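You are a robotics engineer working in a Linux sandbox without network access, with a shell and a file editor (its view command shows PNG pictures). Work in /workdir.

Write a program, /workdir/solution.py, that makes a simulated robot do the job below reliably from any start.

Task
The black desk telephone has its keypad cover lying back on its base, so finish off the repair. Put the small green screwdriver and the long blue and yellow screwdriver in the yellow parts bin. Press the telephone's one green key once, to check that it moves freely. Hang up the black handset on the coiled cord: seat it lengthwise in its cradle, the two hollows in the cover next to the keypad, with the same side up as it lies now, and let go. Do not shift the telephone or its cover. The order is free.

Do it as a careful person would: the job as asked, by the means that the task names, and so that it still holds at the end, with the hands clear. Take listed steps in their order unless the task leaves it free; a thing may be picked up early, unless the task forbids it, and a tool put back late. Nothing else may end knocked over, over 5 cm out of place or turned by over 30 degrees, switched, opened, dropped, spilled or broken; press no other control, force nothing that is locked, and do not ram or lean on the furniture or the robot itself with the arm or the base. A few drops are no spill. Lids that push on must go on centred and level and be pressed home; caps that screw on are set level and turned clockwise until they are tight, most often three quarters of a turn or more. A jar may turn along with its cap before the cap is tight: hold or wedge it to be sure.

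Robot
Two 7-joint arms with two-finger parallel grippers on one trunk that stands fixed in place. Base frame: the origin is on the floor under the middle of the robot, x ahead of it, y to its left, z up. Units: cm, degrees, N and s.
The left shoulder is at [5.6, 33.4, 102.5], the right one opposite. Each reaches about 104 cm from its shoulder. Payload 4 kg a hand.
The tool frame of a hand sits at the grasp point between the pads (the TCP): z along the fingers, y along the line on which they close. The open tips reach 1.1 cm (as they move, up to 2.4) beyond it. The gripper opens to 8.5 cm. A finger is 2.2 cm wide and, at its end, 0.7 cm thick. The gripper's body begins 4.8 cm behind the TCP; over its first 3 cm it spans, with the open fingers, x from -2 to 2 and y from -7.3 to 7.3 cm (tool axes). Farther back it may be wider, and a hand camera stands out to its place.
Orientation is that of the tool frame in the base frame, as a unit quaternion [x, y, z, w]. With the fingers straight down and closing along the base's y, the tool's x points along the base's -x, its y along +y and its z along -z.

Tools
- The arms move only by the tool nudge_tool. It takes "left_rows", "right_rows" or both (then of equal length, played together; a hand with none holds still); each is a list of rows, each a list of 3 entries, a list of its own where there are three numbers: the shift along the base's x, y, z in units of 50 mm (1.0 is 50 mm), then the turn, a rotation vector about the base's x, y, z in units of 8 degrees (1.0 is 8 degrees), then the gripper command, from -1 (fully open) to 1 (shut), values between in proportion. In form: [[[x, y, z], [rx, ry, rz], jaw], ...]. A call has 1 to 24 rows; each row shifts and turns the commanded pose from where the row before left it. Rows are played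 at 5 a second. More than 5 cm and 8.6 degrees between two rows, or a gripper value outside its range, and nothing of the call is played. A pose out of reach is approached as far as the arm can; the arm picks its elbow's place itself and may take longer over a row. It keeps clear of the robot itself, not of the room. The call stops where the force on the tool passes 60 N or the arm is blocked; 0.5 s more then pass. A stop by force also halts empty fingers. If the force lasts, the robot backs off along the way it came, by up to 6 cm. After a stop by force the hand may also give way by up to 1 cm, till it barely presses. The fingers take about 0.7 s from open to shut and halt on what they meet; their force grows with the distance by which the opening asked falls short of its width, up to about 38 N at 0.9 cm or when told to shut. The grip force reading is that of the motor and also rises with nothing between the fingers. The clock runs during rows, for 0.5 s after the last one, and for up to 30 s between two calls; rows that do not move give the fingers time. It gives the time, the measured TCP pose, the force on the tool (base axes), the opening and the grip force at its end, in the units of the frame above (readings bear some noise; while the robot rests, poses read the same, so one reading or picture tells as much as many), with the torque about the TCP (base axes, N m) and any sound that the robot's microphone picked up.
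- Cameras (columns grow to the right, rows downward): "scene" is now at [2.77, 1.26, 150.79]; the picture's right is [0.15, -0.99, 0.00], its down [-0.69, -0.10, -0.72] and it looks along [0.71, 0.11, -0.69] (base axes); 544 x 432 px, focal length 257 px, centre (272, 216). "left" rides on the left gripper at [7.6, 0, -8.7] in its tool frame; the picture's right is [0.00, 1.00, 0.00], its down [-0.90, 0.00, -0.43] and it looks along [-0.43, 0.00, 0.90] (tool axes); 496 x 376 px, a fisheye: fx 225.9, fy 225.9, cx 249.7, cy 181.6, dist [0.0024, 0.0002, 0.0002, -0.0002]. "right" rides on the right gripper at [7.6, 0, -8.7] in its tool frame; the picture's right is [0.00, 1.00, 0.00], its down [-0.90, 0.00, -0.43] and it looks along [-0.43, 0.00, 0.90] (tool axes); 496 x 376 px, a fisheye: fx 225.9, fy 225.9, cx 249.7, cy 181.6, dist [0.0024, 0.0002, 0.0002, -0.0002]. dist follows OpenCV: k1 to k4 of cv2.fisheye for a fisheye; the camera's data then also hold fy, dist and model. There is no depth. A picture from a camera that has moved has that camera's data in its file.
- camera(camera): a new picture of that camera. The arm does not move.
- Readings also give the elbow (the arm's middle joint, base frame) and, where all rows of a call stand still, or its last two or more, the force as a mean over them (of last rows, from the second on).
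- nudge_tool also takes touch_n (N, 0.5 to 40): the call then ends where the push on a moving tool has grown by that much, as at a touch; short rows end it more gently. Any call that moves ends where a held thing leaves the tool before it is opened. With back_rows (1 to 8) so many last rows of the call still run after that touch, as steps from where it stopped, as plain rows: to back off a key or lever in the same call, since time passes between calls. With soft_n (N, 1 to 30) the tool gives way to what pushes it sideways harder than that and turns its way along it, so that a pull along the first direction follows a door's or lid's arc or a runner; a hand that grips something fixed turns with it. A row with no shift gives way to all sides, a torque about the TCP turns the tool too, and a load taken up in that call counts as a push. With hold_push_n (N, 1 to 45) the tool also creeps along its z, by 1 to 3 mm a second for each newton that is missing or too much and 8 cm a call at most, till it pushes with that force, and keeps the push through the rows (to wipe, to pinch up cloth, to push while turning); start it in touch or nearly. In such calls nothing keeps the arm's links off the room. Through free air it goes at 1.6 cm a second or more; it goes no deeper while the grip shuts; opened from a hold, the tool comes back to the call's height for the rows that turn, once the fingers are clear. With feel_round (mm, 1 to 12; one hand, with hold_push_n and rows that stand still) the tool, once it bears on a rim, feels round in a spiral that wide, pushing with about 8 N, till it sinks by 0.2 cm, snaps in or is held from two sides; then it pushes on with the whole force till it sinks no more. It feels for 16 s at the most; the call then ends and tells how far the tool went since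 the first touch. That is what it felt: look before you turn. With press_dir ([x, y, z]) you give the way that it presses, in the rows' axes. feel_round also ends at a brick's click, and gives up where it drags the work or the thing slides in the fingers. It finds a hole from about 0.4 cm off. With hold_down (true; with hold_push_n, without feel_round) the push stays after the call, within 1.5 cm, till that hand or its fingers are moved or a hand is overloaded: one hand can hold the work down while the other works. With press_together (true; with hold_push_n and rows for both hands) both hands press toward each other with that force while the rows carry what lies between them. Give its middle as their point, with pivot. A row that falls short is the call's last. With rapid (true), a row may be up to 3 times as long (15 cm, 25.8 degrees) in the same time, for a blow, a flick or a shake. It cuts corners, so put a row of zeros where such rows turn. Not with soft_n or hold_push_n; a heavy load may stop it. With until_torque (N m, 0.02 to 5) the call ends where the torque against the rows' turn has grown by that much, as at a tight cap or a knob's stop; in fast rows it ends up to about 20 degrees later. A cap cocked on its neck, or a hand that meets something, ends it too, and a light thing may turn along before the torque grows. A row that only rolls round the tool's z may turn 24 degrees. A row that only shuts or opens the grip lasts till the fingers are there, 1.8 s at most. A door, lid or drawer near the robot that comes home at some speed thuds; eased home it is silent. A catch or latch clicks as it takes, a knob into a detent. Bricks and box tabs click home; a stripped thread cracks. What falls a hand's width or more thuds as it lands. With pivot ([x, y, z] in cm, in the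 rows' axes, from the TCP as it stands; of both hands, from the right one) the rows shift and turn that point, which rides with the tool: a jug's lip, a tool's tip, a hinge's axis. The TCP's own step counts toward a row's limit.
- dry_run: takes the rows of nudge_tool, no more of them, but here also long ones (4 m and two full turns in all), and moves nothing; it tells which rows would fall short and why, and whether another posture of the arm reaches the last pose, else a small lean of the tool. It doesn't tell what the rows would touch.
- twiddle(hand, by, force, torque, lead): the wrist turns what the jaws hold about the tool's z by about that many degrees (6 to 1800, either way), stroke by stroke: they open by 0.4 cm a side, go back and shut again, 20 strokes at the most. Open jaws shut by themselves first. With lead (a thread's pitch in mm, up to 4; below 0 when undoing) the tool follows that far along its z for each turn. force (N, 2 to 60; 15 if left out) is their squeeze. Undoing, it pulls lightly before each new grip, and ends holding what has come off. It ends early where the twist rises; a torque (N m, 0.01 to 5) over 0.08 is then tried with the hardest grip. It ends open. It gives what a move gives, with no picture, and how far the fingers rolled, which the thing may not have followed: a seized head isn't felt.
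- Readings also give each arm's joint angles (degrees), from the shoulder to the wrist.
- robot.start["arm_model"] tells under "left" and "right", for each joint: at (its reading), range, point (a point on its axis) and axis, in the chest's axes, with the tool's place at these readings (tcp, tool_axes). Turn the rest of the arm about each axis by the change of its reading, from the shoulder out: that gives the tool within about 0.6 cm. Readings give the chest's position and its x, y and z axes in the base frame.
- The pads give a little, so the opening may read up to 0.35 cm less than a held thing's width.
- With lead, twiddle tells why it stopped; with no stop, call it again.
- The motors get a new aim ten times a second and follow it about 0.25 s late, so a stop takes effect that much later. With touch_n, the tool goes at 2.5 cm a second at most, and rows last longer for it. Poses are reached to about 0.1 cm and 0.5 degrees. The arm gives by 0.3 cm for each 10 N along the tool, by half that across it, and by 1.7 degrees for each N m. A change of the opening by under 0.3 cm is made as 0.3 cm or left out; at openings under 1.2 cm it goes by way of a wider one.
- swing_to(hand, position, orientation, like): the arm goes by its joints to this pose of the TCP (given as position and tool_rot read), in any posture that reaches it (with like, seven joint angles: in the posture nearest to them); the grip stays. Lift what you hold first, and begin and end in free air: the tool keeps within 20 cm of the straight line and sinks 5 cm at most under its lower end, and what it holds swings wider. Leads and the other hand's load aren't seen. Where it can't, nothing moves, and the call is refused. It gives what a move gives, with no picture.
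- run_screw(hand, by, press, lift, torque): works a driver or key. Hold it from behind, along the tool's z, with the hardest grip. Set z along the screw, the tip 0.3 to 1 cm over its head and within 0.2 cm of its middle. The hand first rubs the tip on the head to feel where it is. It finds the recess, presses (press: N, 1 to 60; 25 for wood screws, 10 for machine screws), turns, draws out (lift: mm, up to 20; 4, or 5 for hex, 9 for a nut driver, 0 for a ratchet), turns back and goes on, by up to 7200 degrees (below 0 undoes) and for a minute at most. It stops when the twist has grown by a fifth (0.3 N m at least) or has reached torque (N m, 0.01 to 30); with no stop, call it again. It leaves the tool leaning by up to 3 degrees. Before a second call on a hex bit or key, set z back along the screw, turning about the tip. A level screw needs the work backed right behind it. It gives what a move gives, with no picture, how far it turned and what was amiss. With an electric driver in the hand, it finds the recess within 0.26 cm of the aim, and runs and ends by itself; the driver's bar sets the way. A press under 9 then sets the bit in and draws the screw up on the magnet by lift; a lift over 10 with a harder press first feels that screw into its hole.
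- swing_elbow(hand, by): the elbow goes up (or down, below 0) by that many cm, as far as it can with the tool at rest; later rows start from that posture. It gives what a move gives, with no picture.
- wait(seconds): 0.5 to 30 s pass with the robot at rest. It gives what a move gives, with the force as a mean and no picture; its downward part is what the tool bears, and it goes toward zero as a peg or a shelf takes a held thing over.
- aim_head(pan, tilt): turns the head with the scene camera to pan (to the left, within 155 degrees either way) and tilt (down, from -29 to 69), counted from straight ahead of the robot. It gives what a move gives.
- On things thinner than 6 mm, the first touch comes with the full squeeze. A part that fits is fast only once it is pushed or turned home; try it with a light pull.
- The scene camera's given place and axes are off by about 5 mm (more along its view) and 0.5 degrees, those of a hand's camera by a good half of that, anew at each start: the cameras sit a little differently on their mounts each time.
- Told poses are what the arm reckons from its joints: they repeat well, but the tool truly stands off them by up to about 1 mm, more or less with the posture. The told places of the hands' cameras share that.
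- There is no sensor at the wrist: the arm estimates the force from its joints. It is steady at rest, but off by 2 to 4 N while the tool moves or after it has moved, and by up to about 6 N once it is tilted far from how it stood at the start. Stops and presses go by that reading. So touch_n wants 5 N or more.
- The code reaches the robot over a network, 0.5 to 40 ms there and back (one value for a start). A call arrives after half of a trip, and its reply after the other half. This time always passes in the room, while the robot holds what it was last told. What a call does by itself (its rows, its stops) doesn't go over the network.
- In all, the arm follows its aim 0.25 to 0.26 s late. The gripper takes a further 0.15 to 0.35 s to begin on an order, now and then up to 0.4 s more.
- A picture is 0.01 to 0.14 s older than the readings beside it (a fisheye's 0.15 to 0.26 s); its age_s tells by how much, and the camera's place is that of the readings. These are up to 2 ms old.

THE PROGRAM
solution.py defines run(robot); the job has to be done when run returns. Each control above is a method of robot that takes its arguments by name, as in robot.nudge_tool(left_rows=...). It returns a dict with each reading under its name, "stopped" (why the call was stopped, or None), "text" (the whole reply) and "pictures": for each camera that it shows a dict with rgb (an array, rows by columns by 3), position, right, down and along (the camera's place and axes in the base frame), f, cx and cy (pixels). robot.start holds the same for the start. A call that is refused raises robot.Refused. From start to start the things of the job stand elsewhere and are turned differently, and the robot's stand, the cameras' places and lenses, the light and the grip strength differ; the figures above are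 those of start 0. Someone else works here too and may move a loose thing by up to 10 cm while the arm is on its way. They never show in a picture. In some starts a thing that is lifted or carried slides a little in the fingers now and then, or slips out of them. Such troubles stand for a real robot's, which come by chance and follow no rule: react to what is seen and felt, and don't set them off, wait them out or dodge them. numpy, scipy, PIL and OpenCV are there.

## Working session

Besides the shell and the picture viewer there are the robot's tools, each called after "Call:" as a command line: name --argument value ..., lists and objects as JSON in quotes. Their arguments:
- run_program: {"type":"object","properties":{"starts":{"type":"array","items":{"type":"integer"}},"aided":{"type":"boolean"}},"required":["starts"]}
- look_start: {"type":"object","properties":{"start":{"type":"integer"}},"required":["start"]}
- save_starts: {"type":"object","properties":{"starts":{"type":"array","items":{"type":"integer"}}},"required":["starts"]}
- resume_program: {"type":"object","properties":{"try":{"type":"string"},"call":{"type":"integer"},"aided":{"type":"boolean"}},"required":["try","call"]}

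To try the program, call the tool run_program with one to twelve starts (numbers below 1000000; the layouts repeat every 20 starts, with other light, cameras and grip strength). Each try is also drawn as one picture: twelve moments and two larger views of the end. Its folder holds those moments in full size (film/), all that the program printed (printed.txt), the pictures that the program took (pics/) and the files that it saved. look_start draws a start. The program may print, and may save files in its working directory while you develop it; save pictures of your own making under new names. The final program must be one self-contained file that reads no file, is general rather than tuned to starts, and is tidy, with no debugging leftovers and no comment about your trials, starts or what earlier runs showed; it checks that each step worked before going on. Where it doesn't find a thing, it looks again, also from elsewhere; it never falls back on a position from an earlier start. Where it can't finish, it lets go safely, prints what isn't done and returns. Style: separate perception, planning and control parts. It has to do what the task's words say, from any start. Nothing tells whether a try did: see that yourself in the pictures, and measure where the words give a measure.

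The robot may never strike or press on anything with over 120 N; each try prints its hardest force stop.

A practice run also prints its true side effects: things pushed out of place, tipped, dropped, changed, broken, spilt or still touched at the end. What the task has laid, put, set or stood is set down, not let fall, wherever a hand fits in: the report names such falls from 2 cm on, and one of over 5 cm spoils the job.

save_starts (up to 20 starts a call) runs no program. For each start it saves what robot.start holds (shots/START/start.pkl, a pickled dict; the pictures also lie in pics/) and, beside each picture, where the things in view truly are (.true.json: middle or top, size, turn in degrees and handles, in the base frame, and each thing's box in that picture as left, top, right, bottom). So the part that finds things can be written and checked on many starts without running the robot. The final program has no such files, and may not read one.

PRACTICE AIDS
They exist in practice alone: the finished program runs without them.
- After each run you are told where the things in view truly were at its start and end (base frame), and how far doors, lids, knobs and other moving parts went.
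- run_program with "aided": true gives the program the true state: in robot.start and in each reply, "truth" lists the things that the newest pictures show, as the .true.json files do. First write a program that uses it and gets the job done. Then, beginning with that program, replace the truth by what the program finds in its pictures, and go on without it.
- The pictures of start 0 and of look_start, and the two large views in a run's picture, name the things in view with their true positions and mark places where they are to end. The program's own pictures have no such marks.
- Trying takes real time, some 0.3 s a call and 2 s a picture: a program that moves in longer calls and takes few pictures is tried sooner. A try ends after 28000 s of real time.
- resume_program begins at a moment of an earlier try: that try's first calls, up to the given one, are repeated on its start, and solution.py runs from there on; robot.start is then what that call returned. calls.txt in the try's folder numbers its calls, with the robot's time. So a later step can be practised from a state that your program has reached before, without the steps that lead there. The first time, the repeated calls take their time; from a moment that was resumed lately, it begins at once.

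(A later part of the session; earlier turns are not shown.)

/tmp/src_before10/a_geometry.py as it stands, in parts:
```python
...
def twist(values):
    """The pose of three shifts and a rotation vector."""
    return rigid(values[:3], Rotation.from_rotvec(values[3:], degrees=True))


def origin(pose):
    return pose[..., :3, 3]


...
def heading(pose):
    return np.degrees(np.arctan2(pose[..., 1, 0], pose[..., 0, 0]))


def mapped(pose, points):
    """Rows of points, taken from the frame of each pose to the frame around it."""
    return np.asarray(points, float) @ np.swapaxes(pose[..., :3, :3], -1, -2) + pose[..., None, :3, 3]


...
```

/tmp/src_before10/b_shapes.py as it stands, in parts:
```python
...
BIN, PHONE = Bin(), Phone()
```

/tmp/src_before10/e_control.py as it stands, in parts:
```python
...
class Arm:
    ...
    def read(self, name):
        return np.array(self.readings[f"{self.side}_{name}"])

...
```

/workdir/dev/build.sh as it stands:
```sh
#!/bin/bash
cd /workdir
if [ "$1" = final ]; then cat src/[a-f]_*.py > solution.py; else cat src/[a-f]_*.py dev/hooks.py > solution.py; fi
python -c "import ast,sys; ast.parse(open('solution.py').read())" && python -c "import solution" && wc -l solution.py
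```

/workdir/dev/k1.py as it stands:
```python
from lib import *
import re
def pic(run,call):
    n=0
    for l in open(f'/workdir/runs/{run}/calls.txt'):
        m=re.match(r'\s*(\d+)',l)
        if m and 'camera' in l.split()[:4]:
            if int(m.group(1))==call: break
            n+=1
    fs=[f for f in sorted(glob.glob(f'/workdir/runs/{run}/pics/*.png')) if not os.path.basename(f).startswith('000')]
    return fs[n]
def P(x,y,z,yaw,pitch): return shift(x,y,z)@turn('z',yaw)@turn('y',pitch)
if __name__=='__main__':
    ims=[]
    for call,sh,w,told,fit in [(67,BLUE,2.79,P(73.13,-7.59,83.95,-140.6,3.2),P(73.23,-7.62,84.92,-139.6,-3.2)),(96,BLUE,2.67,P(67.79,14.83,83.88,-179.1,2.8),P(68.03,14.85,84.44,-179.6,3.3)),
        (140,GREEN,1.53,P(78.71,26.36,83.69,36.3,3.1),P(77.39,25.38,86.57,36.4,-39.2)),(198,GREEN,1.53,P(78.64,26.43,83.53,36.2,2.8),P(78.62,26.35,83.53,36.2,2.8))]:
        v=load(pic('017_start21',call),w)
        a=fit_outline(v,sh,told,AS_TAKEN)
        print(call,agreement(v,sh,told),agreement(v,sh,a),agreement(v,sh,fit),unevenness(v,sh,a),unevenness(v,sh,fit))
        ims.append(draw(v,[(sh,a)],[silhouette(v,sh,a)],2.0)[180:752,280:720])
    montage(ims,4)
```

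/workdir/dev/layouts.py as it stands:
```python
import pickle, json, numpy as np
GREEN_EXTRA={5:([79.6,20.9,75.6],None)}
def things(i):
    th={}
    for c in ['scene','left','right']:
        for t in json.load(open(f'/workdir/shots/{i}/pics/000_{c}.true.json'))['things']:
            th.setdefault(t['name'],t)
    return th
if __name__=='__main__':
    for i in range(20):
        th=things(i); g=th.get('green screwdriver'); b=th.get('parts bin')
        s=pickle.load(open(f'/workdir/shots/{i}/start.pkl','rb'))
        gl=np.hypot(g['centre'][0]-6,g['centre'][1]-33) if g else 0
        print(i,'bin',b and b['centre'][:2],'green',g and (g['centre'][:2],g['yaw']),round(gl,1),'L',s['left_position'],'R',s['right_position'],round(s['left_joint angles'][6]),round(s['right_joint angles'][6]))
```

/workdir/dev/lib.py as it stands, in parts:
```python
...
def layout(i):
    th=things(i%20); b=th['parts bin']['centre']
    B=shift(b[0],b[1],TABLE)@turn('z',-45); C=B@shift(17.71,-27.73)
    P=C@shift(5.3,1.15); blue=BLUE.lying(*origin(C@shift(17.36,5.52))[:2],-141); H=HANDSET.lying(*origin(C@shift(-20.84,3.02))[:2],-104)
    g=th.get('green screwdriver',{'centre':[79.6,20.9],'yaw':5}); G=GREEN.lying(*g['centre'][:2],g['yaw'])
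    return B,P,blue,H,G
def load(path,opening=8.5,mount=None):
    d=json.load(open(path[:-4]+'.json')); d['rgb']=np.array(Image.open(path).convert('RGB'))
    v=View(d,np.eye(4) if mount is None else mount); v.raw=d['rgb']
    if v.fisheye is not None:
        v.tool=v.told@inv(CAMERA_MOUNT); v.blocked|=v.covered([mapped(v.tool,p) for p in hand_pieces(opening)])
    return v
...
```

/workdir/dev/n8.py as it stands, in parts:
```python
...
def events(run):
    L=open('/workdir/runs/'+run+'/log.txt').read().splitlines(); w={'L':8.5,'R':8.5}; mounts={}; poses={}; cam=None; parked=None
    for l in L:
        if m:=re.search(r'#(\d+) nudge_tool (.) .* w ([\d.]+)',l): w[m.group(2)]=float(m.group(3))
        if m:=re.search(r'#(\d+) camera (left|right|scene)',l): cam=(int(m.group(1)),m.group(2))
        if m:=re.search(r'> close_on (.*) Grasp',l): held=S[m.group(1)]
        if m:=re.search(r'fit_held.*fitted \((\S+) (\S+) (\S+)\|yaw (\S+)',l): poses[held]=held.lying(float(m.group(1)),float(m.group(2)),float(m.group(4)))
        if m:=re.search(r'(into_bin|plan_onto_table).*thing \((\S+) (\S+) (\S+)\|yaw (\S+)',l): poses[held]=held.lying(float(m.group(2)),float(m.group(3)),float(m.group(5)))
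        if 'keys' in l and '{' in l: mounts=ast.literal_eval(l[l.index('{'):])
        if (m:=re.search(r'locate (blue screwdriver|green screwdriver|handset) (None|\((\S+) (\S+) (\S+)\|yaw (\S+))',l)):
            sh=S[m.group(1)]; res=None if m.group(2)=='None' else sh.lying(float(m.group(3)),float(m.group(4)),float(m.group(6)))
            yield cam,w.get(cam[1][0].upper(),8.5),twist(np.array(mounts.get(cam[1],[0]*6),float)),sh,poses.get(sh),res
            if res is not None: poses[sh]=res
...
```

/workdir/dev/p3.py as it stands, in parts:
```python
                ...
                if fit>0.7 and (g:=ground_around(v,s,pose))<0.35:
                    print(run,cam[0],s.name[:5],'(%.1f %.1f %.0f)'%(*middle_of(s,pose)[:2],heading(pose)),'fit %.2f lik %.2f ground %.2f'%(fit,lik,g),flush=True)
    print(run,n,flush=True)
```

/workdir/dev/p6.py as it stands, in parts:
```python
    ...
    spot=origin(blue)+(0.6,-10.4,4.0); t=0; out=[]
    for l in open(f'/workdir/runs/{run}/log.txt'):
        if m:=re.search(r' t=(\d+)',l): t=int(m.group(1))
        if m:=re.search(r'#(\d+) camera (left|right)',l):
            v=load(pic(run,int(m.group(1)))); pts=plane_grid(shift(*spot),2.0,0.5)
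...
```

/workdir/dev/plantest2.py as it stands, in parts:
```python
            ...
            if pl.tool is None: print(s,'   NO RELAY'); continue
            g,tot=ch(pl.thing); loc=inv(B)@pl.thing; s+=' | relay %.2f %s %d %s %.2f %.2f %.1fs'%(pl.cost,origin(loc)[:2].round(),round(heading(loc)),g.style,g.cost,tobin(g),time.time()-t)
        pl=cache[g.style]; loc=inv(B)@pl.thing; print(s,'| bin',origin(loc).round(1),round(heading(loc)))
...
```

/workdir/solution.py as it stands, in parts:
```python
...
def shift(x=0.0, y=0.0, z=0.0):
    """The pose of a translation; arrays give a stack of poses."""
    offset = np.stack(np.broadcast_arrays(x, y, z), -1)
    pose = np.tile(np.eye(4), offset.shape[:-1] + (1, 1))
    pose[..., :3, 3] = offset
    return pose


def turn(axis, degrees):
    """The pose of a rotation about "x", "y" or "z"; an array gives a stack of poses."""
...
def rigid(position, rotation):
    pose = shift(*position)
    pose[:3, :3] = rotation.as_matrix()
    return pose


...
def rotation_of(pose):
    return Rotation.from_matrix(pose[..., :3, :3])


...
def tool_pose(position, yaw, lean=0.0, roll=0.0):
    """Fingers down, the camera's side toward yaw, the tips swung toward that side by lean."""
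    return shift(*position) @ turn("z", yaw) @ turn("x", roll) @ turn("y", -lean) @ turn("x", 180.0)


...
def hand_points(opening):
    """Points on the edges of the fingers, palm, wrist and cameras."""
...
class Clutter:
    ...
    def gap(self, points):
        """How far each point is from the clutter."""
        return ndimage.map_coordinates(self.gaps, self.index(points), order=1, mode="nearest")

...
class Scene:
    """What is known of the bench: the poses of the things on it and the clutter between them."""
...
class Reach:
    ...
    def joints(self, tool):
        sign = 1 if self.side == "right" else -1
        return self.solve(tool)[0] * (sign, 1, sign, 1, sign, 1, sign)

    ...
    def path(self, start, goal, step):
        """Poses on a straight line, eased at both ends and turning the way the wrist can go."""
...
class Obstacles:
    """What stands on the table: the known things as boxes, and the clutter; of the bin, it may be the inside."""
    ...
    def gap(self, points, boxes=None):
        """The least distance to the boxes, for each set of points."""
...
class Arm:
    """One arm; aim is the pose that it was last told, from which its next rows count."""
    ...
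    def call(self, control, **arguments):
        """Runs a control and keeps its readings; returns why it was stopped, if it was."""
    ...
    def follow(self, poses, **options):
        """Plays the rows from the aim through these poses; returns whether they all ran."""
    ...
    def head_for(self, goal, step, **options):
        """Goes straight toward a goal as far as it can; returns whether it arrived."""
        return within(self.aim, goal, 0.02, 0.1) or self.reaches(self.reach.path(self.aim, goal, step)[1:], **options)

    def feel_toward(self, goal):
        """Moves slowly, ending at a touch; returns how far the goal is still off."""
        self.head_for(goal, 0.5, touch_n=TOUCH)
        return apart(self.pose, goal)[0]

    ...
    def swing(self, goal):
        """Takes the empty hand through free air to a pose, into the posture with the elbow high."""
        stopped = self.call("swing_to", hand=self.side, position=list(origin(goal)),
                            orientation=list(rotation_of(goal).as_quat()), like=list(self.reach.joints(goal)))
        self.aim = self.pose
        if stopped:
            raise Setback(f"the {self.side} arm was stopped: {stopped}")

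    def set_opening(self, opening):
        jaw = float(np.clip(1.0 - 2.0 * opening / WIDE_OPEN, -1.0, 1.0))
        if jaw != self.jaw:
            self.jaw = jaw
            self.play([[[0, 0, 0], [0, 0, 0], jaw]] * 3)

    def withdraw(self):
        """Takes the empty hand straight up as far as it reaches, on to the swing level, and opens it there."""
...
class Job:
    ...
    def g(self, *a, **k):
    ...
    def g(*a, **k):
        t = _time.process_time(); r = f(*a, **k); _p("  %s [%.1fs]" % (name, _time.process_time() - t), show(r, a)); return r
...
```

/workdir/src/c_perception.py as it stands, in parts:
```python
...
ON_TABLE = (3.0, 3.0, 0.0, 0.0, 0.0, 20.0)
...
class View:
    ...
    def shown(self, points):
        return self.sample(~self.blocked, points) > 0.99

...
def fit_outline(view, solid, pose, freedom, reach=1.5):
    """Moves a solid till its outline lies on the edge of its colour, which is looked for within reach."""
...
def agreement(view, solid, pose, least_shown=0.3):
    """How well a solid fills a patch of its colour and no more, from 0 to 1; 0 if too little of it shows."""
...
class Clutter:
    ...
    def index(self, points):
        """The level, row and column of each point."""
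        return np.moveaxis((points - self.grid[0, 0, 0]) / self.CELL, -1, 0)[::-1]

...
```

```bash
cd /workdir && grep -n "^ *8[4-9]\b\|^ *90\b" runs/028_start72/calls.txt | cut -c1-200 | head; cd dev; cat > p7.py <<'E'
from k1 import *
# the bin in every hand picture, with the final mount errors
import ast
run=sys.argv[1]; i=int(run.split('start')[1]); B=layout(i)[0]
L=open(f'/workdir/runs/{run}/log.txt').read().splitlines()
mounts=[ast.literal_eval(l[l.index('{'):]) for l in L if 'keys' in l and '{' in l][-1]; w={'L':8.5,'R':8.5}
for l in L:
    if m:=re.search(r'#(\d+) nudge_tool (.) .* w ([\d.]+)',l): w[m.group(2)]=float(m.group(3))
    if (m:=re.search(r'#(\d+) camera (left|right)',l)) and int(m.group(1))<int(sys.argv[2]):
        v=load(pic(run,int(m.group(1))),w[m.group(2)[0].upper()],twist(np.array(mounts[m.group(2)])))
        p=fit_outline(v,BIN,B,ON_TABLE); sh=v.shown(mapped(B,BIN.body)).mean()
        print(m.group(1),m.group(2),'shown %.2f'%sh,'%.2f %.2f %.1f'%(*(origin(p)-origin(B))[:2],heading(p)),'fit %.2f'%agreement(v,BIN,p,0.1))
E
python p7.py 028_start72 100
```

```text
84:84 224.5 s nudge_tool
85:85 228.3 s nudge_tool
86:86 233.0 s nudge_tool
87:87 234.6 s nudge_tool
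88:88 238.3 s nudge_tool
89:89 240.4 s nudge_tool
90:90 246.1 s swing_to
8 left shown 0.00 0.00 0.00 -45.0 fit 0.00
11 left shown 0.50 -0.15 -0.45 -44.9 fit 0.99
14 left shown 0.25 -0.53 0.77 -48.2 fit 0.00
18 right shown 0.12 -0.69 -0.92 -44.1 fit 0.00
21 right shown 0.25 -0.42 0.36 -44.7 fit 0.83
24 right shown 0.88 -0.33 -0.27 -44.3 fit 0.94
28 right shown 0.00 0.00 0.00 -45.0 fit 0.00
40 right shown 1.00 -0.28 -0.01 -44.7 fit 0.92
43 right shown 0.62 -0.18 0.08 -44.7 fit 0.97
47 left shown 0.62 -0.09 0.10 -44.7 fit 0.94
51 left shown 0.38 -0.04 0.03 -44.6 fit 0.83
55 left shown 0.12 -0.04 0.04 -44.9 fit 0.00
60 left shown 0.38 -0.26 0.13 -45.1 fit 0.99
63 left shown 0.50 0.04 -0.04 -44.6 fit 0.92
67 left shown 0.38 0.01 0.10 -44.8 fit 1.00
71 left shown 0.12 0.03 0.11 -44.5 fit 0.00
76 left shown 0.25 0.01 0.08 -44.7 fit 1.00
83 left shown 0.75 -0.11 0.02 -44.8 fit 0.91
92 left shown 1.00 0.26 -0.05 -44.2 fit 0.90
94 left shown 1.00 0.25 -0.06 -44.2 fit 0.90
97 left shown 0.00 0.00 0.00 -45.0 fit 0.00
```

```bash
cd /workdir && cat src/[a-e]_*.py > solution.py && cat >> solution.py <<'E'
def run(robot):
    r = dict(robot.start); arm = Arm(robot, "left", r); arm.jaw = 1.0
    def show(tag):
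        t = {x["name"]: x for x in r.get("truth", [])}
        print(tag, np.round(origin(arm.pose), 2), np.round(arm.read("wrist_force"), 1), [(n[:5], t[n]["centre"], t[n].get("yaw")) for n in ("parts bin", "green screwdriver") if n in t])
    top = arm.aim; show("start")
    for dz in (5.76, 8, 10, 11, 12, 13, 13.76):
        arm.feel_toward(shift(z=-dz) @ top); show(dz)
    arm.set_opening(3.15); show("open")
    for dz in (12, 10, 8, 4, 0):
        arm.head_for(shift(z=-dz) @ top, 1.5); show(dz)
    arm.withdraw(); show("out")
E
```

```text
(no output)
```

Call:
resume_program --try "028_start72" --call 84 --aided true

```text
start 72: the program ran to its end; ended at 246 s after 15 calls; force stops 0; side effects: none; picture: runs/029_start72/film.png
truly, at the start (base frame, cm): green screwdriver middle [71.0, 12.3, 75.6], turned 95.0 degrees; parts bin middle [60.4, 22.3, 81.2], turned -45.0 degrees; blue screwdriver middle [69.5, -18.2, 75.9], turned -141.0 degrees; telephone handset middle [40.8, 7.0, 77.0], turned 166.0 degrees; handset cradle top [53.4, -9.8, 77.7], turned -45.0 degrees; star key middle [52.8, -17.1, 78.2], slid to -0.0 (shut 0.0, open 0.2); coiled cord middle [46.3, 10.5, 75.5]; telephone cover middle [57.9, -12.8, 78.0], turned -45.0 degrees; strip of black tape middle [34.1, -5.5, 75.0], turned -45.0 degrees; telephone base middle [59.6, -11.3, 76.7], turned -46.0 degrees
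truly, at the end (base frame, cm): green screwdriver middle [55.8, 19.4, 76.0], turned -97.0 degrees; parts bin middle [60.4, 22.3, 81.3], turned -45.0 degrees; blue screwdriver middle [69.5, -18.2, 75.9], turned -141.0 degrees; speaker key middle [57.7, -21.9, 78.2], slid to -0.0 (shut 0.0, open 0.2); telephone handset middle [40.8, 7.0, 77.0], turned 166.0 degrees; handset cradle top [53.3, -9.8, 77.7], turned -45.0 degrees; coiled cord middle [46.3, 10.5, 75.5]; hook switch middle [58.2, -4.9, 78.6], slid to -0.0 (shut 0.0, open 0.6); volume key middle [59.4, -10.7, 79.0], slid to -0.0 (shut 0.0, open 0.2); mute key middle [58.2, -11.9, 78.8], slid to -0.0 (shut 0.0, open 0.2); exit key middle [60.7, -11.9, 79.0], slid to -0.0 (shut 0.0, open 0.2); telephone base middle [59.6, -11.3, 76.7], turned -46.0 degrees; one key middle [56.6, -13.2, 78.7], slid to -0.0 (shut 0.0, open 0.2); hold key middle [59.4, -13.1, 78.8], slid to -0.0 (shut 0.0, open 0.2); delete key middle [61.9, -13.1, 79.0], slid to -0.0 (shut 0.0, open 0.2); telephone cover middle [57.9, -12.7, 78.0], turned -45.0 degrees
truly, parts that move: star key slides from 0 (shut) to 2 (open) mm: -0 at the start, -0 to -0 on the way, -0 at the end; glue gun trigger slides from 0 (shut) to 11 (open) mm: -0 at the start, -0 to -0 on the way, -0 at the end; speaker key slides from 0 (shut) to 2 (open) mm: -0 at the start, -0 to -0 on the way, -0 at the end; hook switch slides from 0 (shut) to 6 (open) mm: -0 at the start, -0 to -0 on the way, -0 at the end; volume key slides from 0 (shut) to 2 (open) mm: -0 at the start, -0 to -0 on the way, -0 at the end; mute key slides from 0 (shut) to 2 (open) mm: -0 at the start, -0 to -0 on the way, -0 at the end; exit key slides from 0 (shut) to 2 (open) mm: -0 at the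 start, -0 to -0 on the way, -0 at the end; one key slides from 0 (shut) to 2 (open) mm: -0 at the start, -0 to -0 on the way, -0 at the end
start [56.62 21.12 92.1 ] [-0.8 -0.6  2.1] [('parts', [60.4, 22.3, 81.2], -45.0), ('green', [56.0, 19.3, 89.8], -97.0)]
5.76 [56.64 21.12 86.33] [0.5 0.  2.2] [('parts', [60.4, 22.3, 81.2], -45.0), ('green', [56.0, 19.3, 84.0], -97.0)]
8 [56.6  21.12 84.08] [-0.8  1.2  2.6] [('parts', [60.4, 22.3, 81.2], -45.0), ('green', [55.9, 19.3, 81.8], -97.0)]
10 [56.59 21.13 82.05] [-1.  -1.1  3.2] [('parts', [60.4, 22.3, 81.2], -45.0), ('green', [55.9, 19.3, 79.7], -97.0)]
11 [56.63 21.12 81.12] [-0.5  0.2  2.1] [('parts', [60.4, 22.3, 81.2], -45.0), ('green', [55.9, 19.3, 78.8], -97.0)]
12 [56.62 21.14 80.05] [-0.7  0.4  2.6] [('parts', [60.4, 22.3, 81.2], -45.0), ('green', [55.9, 19.3, 77.7], -97.0)]
13 [56.64 21.11 79.1 ] [ 0.2 -0.2  2.3] [('parts', [60.4, 22.3, 81.2], -45.0), ('green', [56.0, 19.3, 76.8], -97.0)]
13.76 [56.64 21.14 78.36] [-0.3  1.4  3.2] [('parts', [60.4, 22.3, 81.3], -45.0), ('green', [56.0, 19.3, 76.1], -97.0)]
open [56.64 21.14 78.36] [-0.2  1.3  2.6] [('parts', [60.4, 22.3, 81.3], -45.0), ('green', [55.8, 19.4, 76.0], -97.0)]
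12 [56.61 21.13 80.12] [-0.9  1.4 -1.7] [('parts', [60.4, 22.3, 81.3], -45.0), ('green', [55.8, 19.4, 76.0], -97.0)]
10 [56.66 21.1  82.16] [ 2.3  0.8 -0.7] [('parts', [60.4, 22.3, 81.3], -45.0), ('green', [55.8, 19.4, 76.0], -97.0)]
8 [56.62 21.09 84.11] [-1.7  1.8  0. ] [('parts', [60.4, 22.3, 81.3], -45.0), ('green', [55.8, 19.4, 76.0], -97.0)]
4 [56.62 21.12 88.15] [-0.6  1.7 -1.3] [('parts', [60.4, 22.3, 81.3], -45.0), ('green', [55.8, 19.4, 76.0], -97.0)]
0 [56.6  21.14 92.12] [ 0.1 -1.4  2.1] [('parts', [60.4, 22.3, 81.3], -45.0), ('green', [55.8, 19.4, 76.0], -97.0)]
out [56.59 21.11 96.16] [-0.7 -0.3  1.1] [('parts', [60.4, 22.3, 81.3], -45.0), ('green', [55.8, 19.4, 76.0], -97.0)]
```

```bash
cd /workdir && dev/build.sh final
```

```text
1880 solution.py
```

```bash
cd /workdir && wc -l solution.py && python - <<'E'
import json,sys
sys.path.insert(0,'dev')
from k1 import *
v=load(pic('028_start72',92)); print(repr(np.round(origin(v.tool),2)), repr(np.round(rotation_of(v.tool).as_quat(),4)))
q=np.round(rotation_of(v.tool).as_quat(),5).tolist()
src=''.join(open(f).read() for f in sorted(glob.glob('src/[a-e]_*.py')))
open('solution.py','w').write(src+f'''
def run(robot):
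    r = dict(robot.start); arm = Arm(robot, "left", r)
    def show(tag):
        t = {{x["name"]: x for x in r.get("truth", [])}}
        print(tag, np.round(origin(arm.pose), 2), arm.read("joint angles").tolist(), [(n[:5], t[n]["centre"], t[n].get("yaw")) for n in ("parts bin",) if n in t])
    show("start")
    goal = rigid((57.75, 22.99, 99.9), Rotation.from_quat({q}))
    print(arm.reach.joints(goal).round(1).tolist())
    arm.swing(goal); print(r["text"][:300]); arm.call("wait", seconds=0.5); arm.call("camera", camera="left") if 0 else None; show("end")
''')
E
cat dev/kin.py | head -40
```

```text
1880 solution.py
array([57.78, 22.84, 99.92]) array([ 0.97, -0.1 ,  0.21,  0.02])
import numpy as np
from scipy.spatial.transform import Rotation as Rot
def spin(axis, ang):
    x,y,z=axis; c,s=np.cos(ang),np.sin(ang); C=1-c
    return np.array([[c+x*x*C,x*y*C-z*s,x*z*C+y*s],[y*x*C+z*s,c+y*y*C,y*z*C-x*s],[z*x*C-y*s,z*y*C+x*s,c+z*z*C]])
class Chain:
    def __init__(s,start,side):
        m=start['arm_model'][side]; A=np.array(start['chest axes']).T; o=np.array(start['chest position'])
        s.at=np.radians(m['at']); s.lim=np.radians(m['range'])
        s.pt=np.array(m['point'])@A.T+o; s.ax=np.array(m['axis'])@A.T; s.ax/=np.linalg.norm(s.ax,axis=1)[:,None]
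        s.tcp=A@np.array(m['tcp'])+o; s.R=Rot.from_matrix(A@np.array(m['tool_axes']).T).as_matrix()
    def fk(s,q):
        R=np.eye(3); t=np.zeros(3); P=[]; X=[]
        for i in range(7):
            P.append(R@s.pt[i]+t); X.append(R@s.ax[i])
            Q=spin(s.ax[i],q[i]-s.at[i]); t=R@(s.pt[i]-Q@s.pt[i])+t; R=R@Q
        return R@s.tcp+t,R@s.R,np.array(P),np.array(X)
    def ik(s,p,R,q,pref=None,it=60):
        q=np.array(q,float)
        for k in range(it):
            c,Rc,P,X=s.fk(q)
            e=np.r_[(p-c)/30,Rot.from_matrix(R@Rc.T).as_rotvec()]
            J=np.vstack([np.cross(X,c-P).T/30,X.T])
            Ji=J.T@np.linalg.inv(J@J.T+1e-3*np.eye(6)); d=Ji@e
            if pref is not None and k<it-10:
                g=np.zeros(7); g[2]=pref-q[2]; d+=0.5*(np.eye(7)-Ji@J)@g
            d*=min(1,0.4/(np.abs(d).max()+1e-9)); q=np.clip(q+d,s.lim[:,0],s.lim[:,1])
        c,Rc,P,X=s.fk(q)
        return q,np.linalg.norm(p-c),np.degrees(Rot.from_matrix(R@Rc.T).magnitude())
```

Call:
resume_program --try "028_start72" --call 89 --aided true

```text
start 72: the program ran to its end; ended at 247 s after 2 calls; force stops 0; side effects: none; picture: runs/030_start72/film.png
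truly, at the start (base frame, cm): green screwdriver middle [71.0, 12.3, 75.6], turned 95.0 degrees; parts bin middle [60.4, 22.3, 81.2], turned -45.0 degrees; blue screwdriver middle [69.5, -18.2, 75.9], turned -141.0 degrees; telephone handset middle [40.8, 7.0, 77.0], turned 166.0 degrees; handset cradle top [53.4, -9.8, 77.7], turned -45.0 degrees; star key middle [52.8, -17.1, 78.2], slid to -0.0 (shut 0.0, open 0.2); coiled cord middle [46.3, 10.5, 75.5]; telephone cover middle [57.9, -12.8, 78.0], turned -45.0 degrees; strip of black tape middle [34.1, -5.5, 75.0], turned -45.0 degrees; telephone base middle [59.6, -11.3, 76.7], turned -46.0 degrees
truly, at the end (base frame, cm): green screwdriver middle [56.3, 19.2, 76.0], turned -96.0 degrees; parts bin middle [60.9, 22.3, 81.3], turned -44.0 degrees; blue screwdriver middle [69.5, -18.2, 75.9], turned -141.0 degrees; speaker key middle [57.7, -21.9, 78.2], slid to -0.0 (shut 0.0, open 0.2); telephone handset middle [40.8, 7.0, 77.0], turned 166.0 degrees; handset cradle top [53.3, -9.8, 77.7], turned -45.0 degrees; coiled cord middle [46.3, 10.5, 75.5]; hook switch middle [58.2, -4.9, 78.6], slid to -0.0 (shut 0.0, open 0.6); line plug tab middle [80.8, 8.4, 76.0], turned to -0.0 degrees (shut 0.0, open 7.0); line plug middle [81.0, 8.1, 75.5], turned 25.0 degrees; volume key middle [59.4, -10.7, 79.0], slid to -0.0 (shut 0.0, open 0.2); mute key middle [58.2, -11.9, 78.8], slid to -0.0 (shut 0.0, open 0.2); exit key middle [60.7, -11.9, 79.0], slid to -0.0 (shut 0.0, open 0.2); telephone base middle [59.6, -11.3, 76.7], turned -46.0 degrees; hold key middle [59.4, -13.1, 78.8], slid to -0.0 (shut 0.0, open 0.2); one key middle [56.6, -13.2, 78.7], slid to -0.0 (shut 0.0, open 0.2)
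truly, parts that move: star key slides from 0 (shut) to 2 (open) mm: -0 at the start, -0 to -0 on the way, -0 at the end; speaker key slides from 0 (shut) to 2 (open) mm: -0 at the start, -0 to -0 on the way, -0 at the end; hook switch slides from 0 (shut) to 6 (open) mm: -0 at the start, -0 to -0 on the way, -0 at the end; line plug tab turns from 0 (shut) to 7 (open) degrees: -0 at the start, -0 to -0 on the way, -0 at the end; volume key slides from 0 (shut) to 2 (open) mm: -0 at the start, -0 to -0 on the way, -0 at the end; mute key slides from 0 (shut) to 2 (open) mm: -0 at the start, -0 to -0 on the way, -0 at the end; exit key slides from 0 (shut) to 2 (open) mm: -0 at the start, -0 to -0 on the way, -0 at the end; one key slides from 0 (shut) to 2 (open) mm: -0 at the start, -0 to -0 on the way, -0 at the end
start [56.6  21.12 96.13] [26.6, 41.6, 16.4, 64.0, -0.3, 86.8, -95.9] [('parts', [60.9, 22.3, 81.3], -44.0)]
[10.9, 16.6, -0.0, 101.6, -0.1, 37.0, 0.3]
clock: 246.0
left_position: [57.74, 23.01, 99.88]
left_tool_rot: [0.972, -0.095, 0.213, 0.021]
left_wrist_force: [1.6, 3.8, 0.0]
left_torque: [-0.52, 0.34, -0.42]
left_grip_width: 8.53
left_gripper_force: 0.1
left_joint angles: [9.9, 16.6, -0.9, 101.4, 0.1, 37.2, 0.4]
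left_elbow: [17.99, 31.5, 142.7
end [57.74 23.   99.89] [9.9, 16.7, -0.9, 101.4, 0.1, 37.3, 0.3] [('parts', [60.9, 22.3, 81.3], -44.0)]
```

```bash
cd /workdir && dev/build.sh final
```

```text
1880 solution.py
```

```bash
cd /workdir && cat src/[a-e]_*.py > solution.py && cat >> solution.py <<'E'
def run(robot):
    r = dict(robot.start); arm = Arm(robot, "left", r); arm.jaw = 1 - 2 * 3.15 / 8.5
    def show(tag):
        t = {x["name"]: x for x in r.get("truth", [])}
        print(tag, np.round(origin(arm.pose), 2), [(n[:5], t[n]["centre"], t[n].get("yaw")) for n in ("parts bin", "green screwdriver") if n in t])
    show("start")
    poses = arm.reach.path(arm.aim, shift(z=17.8) @ arm.aim, 1.5)[1:]
    for k in range(0, 16, 4):
        arm.follow(poses[k:k + 4]); show(k)
E
cd dev && python - <<'E'
from lib import *
sc=Scene(); sc.poses={BIN:shift(60.4,22.3,75)@turn('z',-45)}
tool=tool_pose((56.62,21.1,78.36),81.6,11.8)
for dz in (0,1,2,4,6,8,10):
    p=mapped(shift(z=dz)@tool,hand_points(3.15)); o=Obstacles(sc,inside_bin=True); g=o.gap(p[:,None,:]); k=g.argmin()
    print(dz,'gap %.2f'%g[k],'tool',hand_points(3.15)[k],'bin',mapped(inv(sc.poses[BIN]),[p[k]])[0])
E
```

```text
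0 gap -0.19 tool [ 1.5  -6.74 -6.73] bin [-7.29 -7.47 10.25]
1 gap -0.19 tool [ 1.5  -6.74 -6.73] bin [-7.29 -7.47 11.25]
2 gap -0.19 tool [ 1.5  -6.74 -6.73] bin [-7.29 -7.47 12.25]
4 gap 0.24 tool [ 1.5  -5.94 -4.97] bin [-6.86 -6.7  12.54]
6 gap 0.75 tool [ 1.5  -5.13 -3.22] bin [-6.42 -5.93 12.82]
8 gap 1.69 tool [ 1.37 -3.94 -1.64] bin [-5.59 -5.07 13.24]
10 gap 2.48 tool [ 1.1  -2.33  2.36] bin [-4.62 -3.66 11.27]
```

Call:
resume_program --try "028_start72" --call 87 --aided true

```text
start 72: the program ran to its end; ended at 240 s after 4 calls; force stops 0; side effects: none; picture: runs/031_start72/film.png
truly, at the start (base frame, cm): green screwdriver middle [71.0, 12.3, 75.6], turned 95.0 degrees; parts bin middle [60.4, 22.3, 81.2], turned -45.0 degrees; blue screwdriver middle [69.5, -18.2, 75.9], turned -141.0 degrees; telephone handset middle [40.8, 7.0, 77.0], turned 166.0 degrees; handset cradle top [53.4, -9.8, 77.7], turned -45.0 degrees; star key middle [52.8, -17.1, 78.2], slid to -0.0 (shut 0.0, open 0.2); coiled cord middle [46.3, 10.5, 75.5]; telephone cover middle [57.9, -12.8, 78.0], turned -45.0 degrees; strip of black tape middle [34.1, -5.5, 75.0], turned -45.0 degrees; telephone base middle [59.6, -11.3, 76.7], turned -46.0 degrees
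truly, at the end (base frame, cm): green screwdriver middle [56.3, 19.2, 76.0], turned -96.0 degrees; parts bin middle [60.9, 22.3, 81.3], turned -44.0 degrees; blue screwdriver middle [69.5, -18.2, 75.9], turned -141.0 degrees; speaker key middle [57.7, -21.9, 78.2], slid to -0.0 (shut 0.0, open 0.2); telephone handset middle [40.8, 7.0, 77.0], turned 166.0 degrees; handset cradle top [53.3, -9.8, 77.7], turned -45.0 degrees; coiled cord middle [46.3, 10.5, 75.5]; hook switch middle [58.2, -4.9, 78.6], slid to -0.0 (shut 0.0, open 0.6); line plug tab middle [80.8, 8.4, 76.0], turned to -0.0 degrees (shut 0.0, open 7.0); line plug middle [81.0, 8.1, 75.5], turned 25.0 degrees; volume key middle [59.4, -10.7, 79.0], slid to -0.0 (shut 0.0, open 0.2); mute key middle [58.2, -11.9, 78.8], slid to -0.0 (shut 0.0, open 0.2); exit key middle [60.7, -11.9, 79.0], slid to -0.0 (shut 0.0, open 0.2); telephone base middle [59.6, -11.3, 76.7], turned -46.0 degrees; one key middle [56.6, -13.2, 78.7], slid to -0.0 (shut 0.0, open 0.2); hold key middle [59.4, -13.1, 78.8], slid to -0.0 (shut 0.0, open 0.2)
truly, parts that move: star key slides from 0 (shut) to 2 (open) mm: -0 at the start, -0 to -0 on the way, -0 at the end; speaker key slides from 0 (shut) to 2 (open) mm: -0 at the start, -0 to -0 on the way, -0 at the end; hook switch slides from 0 (shut) to 6 (open) mm: -0 at the start, -0 to -0 on the way, -0 at the end; line plug tab turns from 0 (shut) to 7 (open) degrees: -0 at the start, -0 to -0 on the way, -0 at the end; volume key slides from 0 (shut) to 2 (open) mm: -0 at the start, -0 to -0 on the way, -0 at the end; mute key slides from 0 (shut) to 2 (open) mm: -0 at the start, -0 to -0 on the way, -0 at the end; exit key slides from 0 (shut) to 2 (open) mm: -0 at the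 start, -0 to -0 on the way, -0 at the end; one key slides from 0 (shut) to 2 (open) mm: -0 at the start, -0 to -0 on the way, -0 at the end
start [56.61 21.1  78.29] [('parts', [60.9, 22.3, 81.3], -44.0), ('green', [56.3, 19.2, 76.0], -96.0)]
0 [56.58 21.09 81.98] [('parts', [60.9, 22.3, 81.3], -44.0), ('green', [56.3, 19.2, 76.0], -96.0)]
4 [56.61 21.13 87.3 ] [('parts', [60.9, 22.3, 81.3], -44.0), ('green', [56.3, 19.2, 76.0], -96.0)]
8 [56.58 21.11 92.57] [('parts', [60.9, 22.3, 81.3], -44.0), ('green', [56.3, 19.2, 76.0], -96.0)]
12 [56.59 21.13 96.19] [('parts', [60.9, 22.3, 81.3], -44.0), ('green', [56.3, 19.2, 76.0], -96.0)]
```

```bash
cd /workdir && dev/build.sh final
```

```text
1880 solution.py
```

```bash
cd /workdir && dev/build.sh
```

```text
1986 solution.py
```

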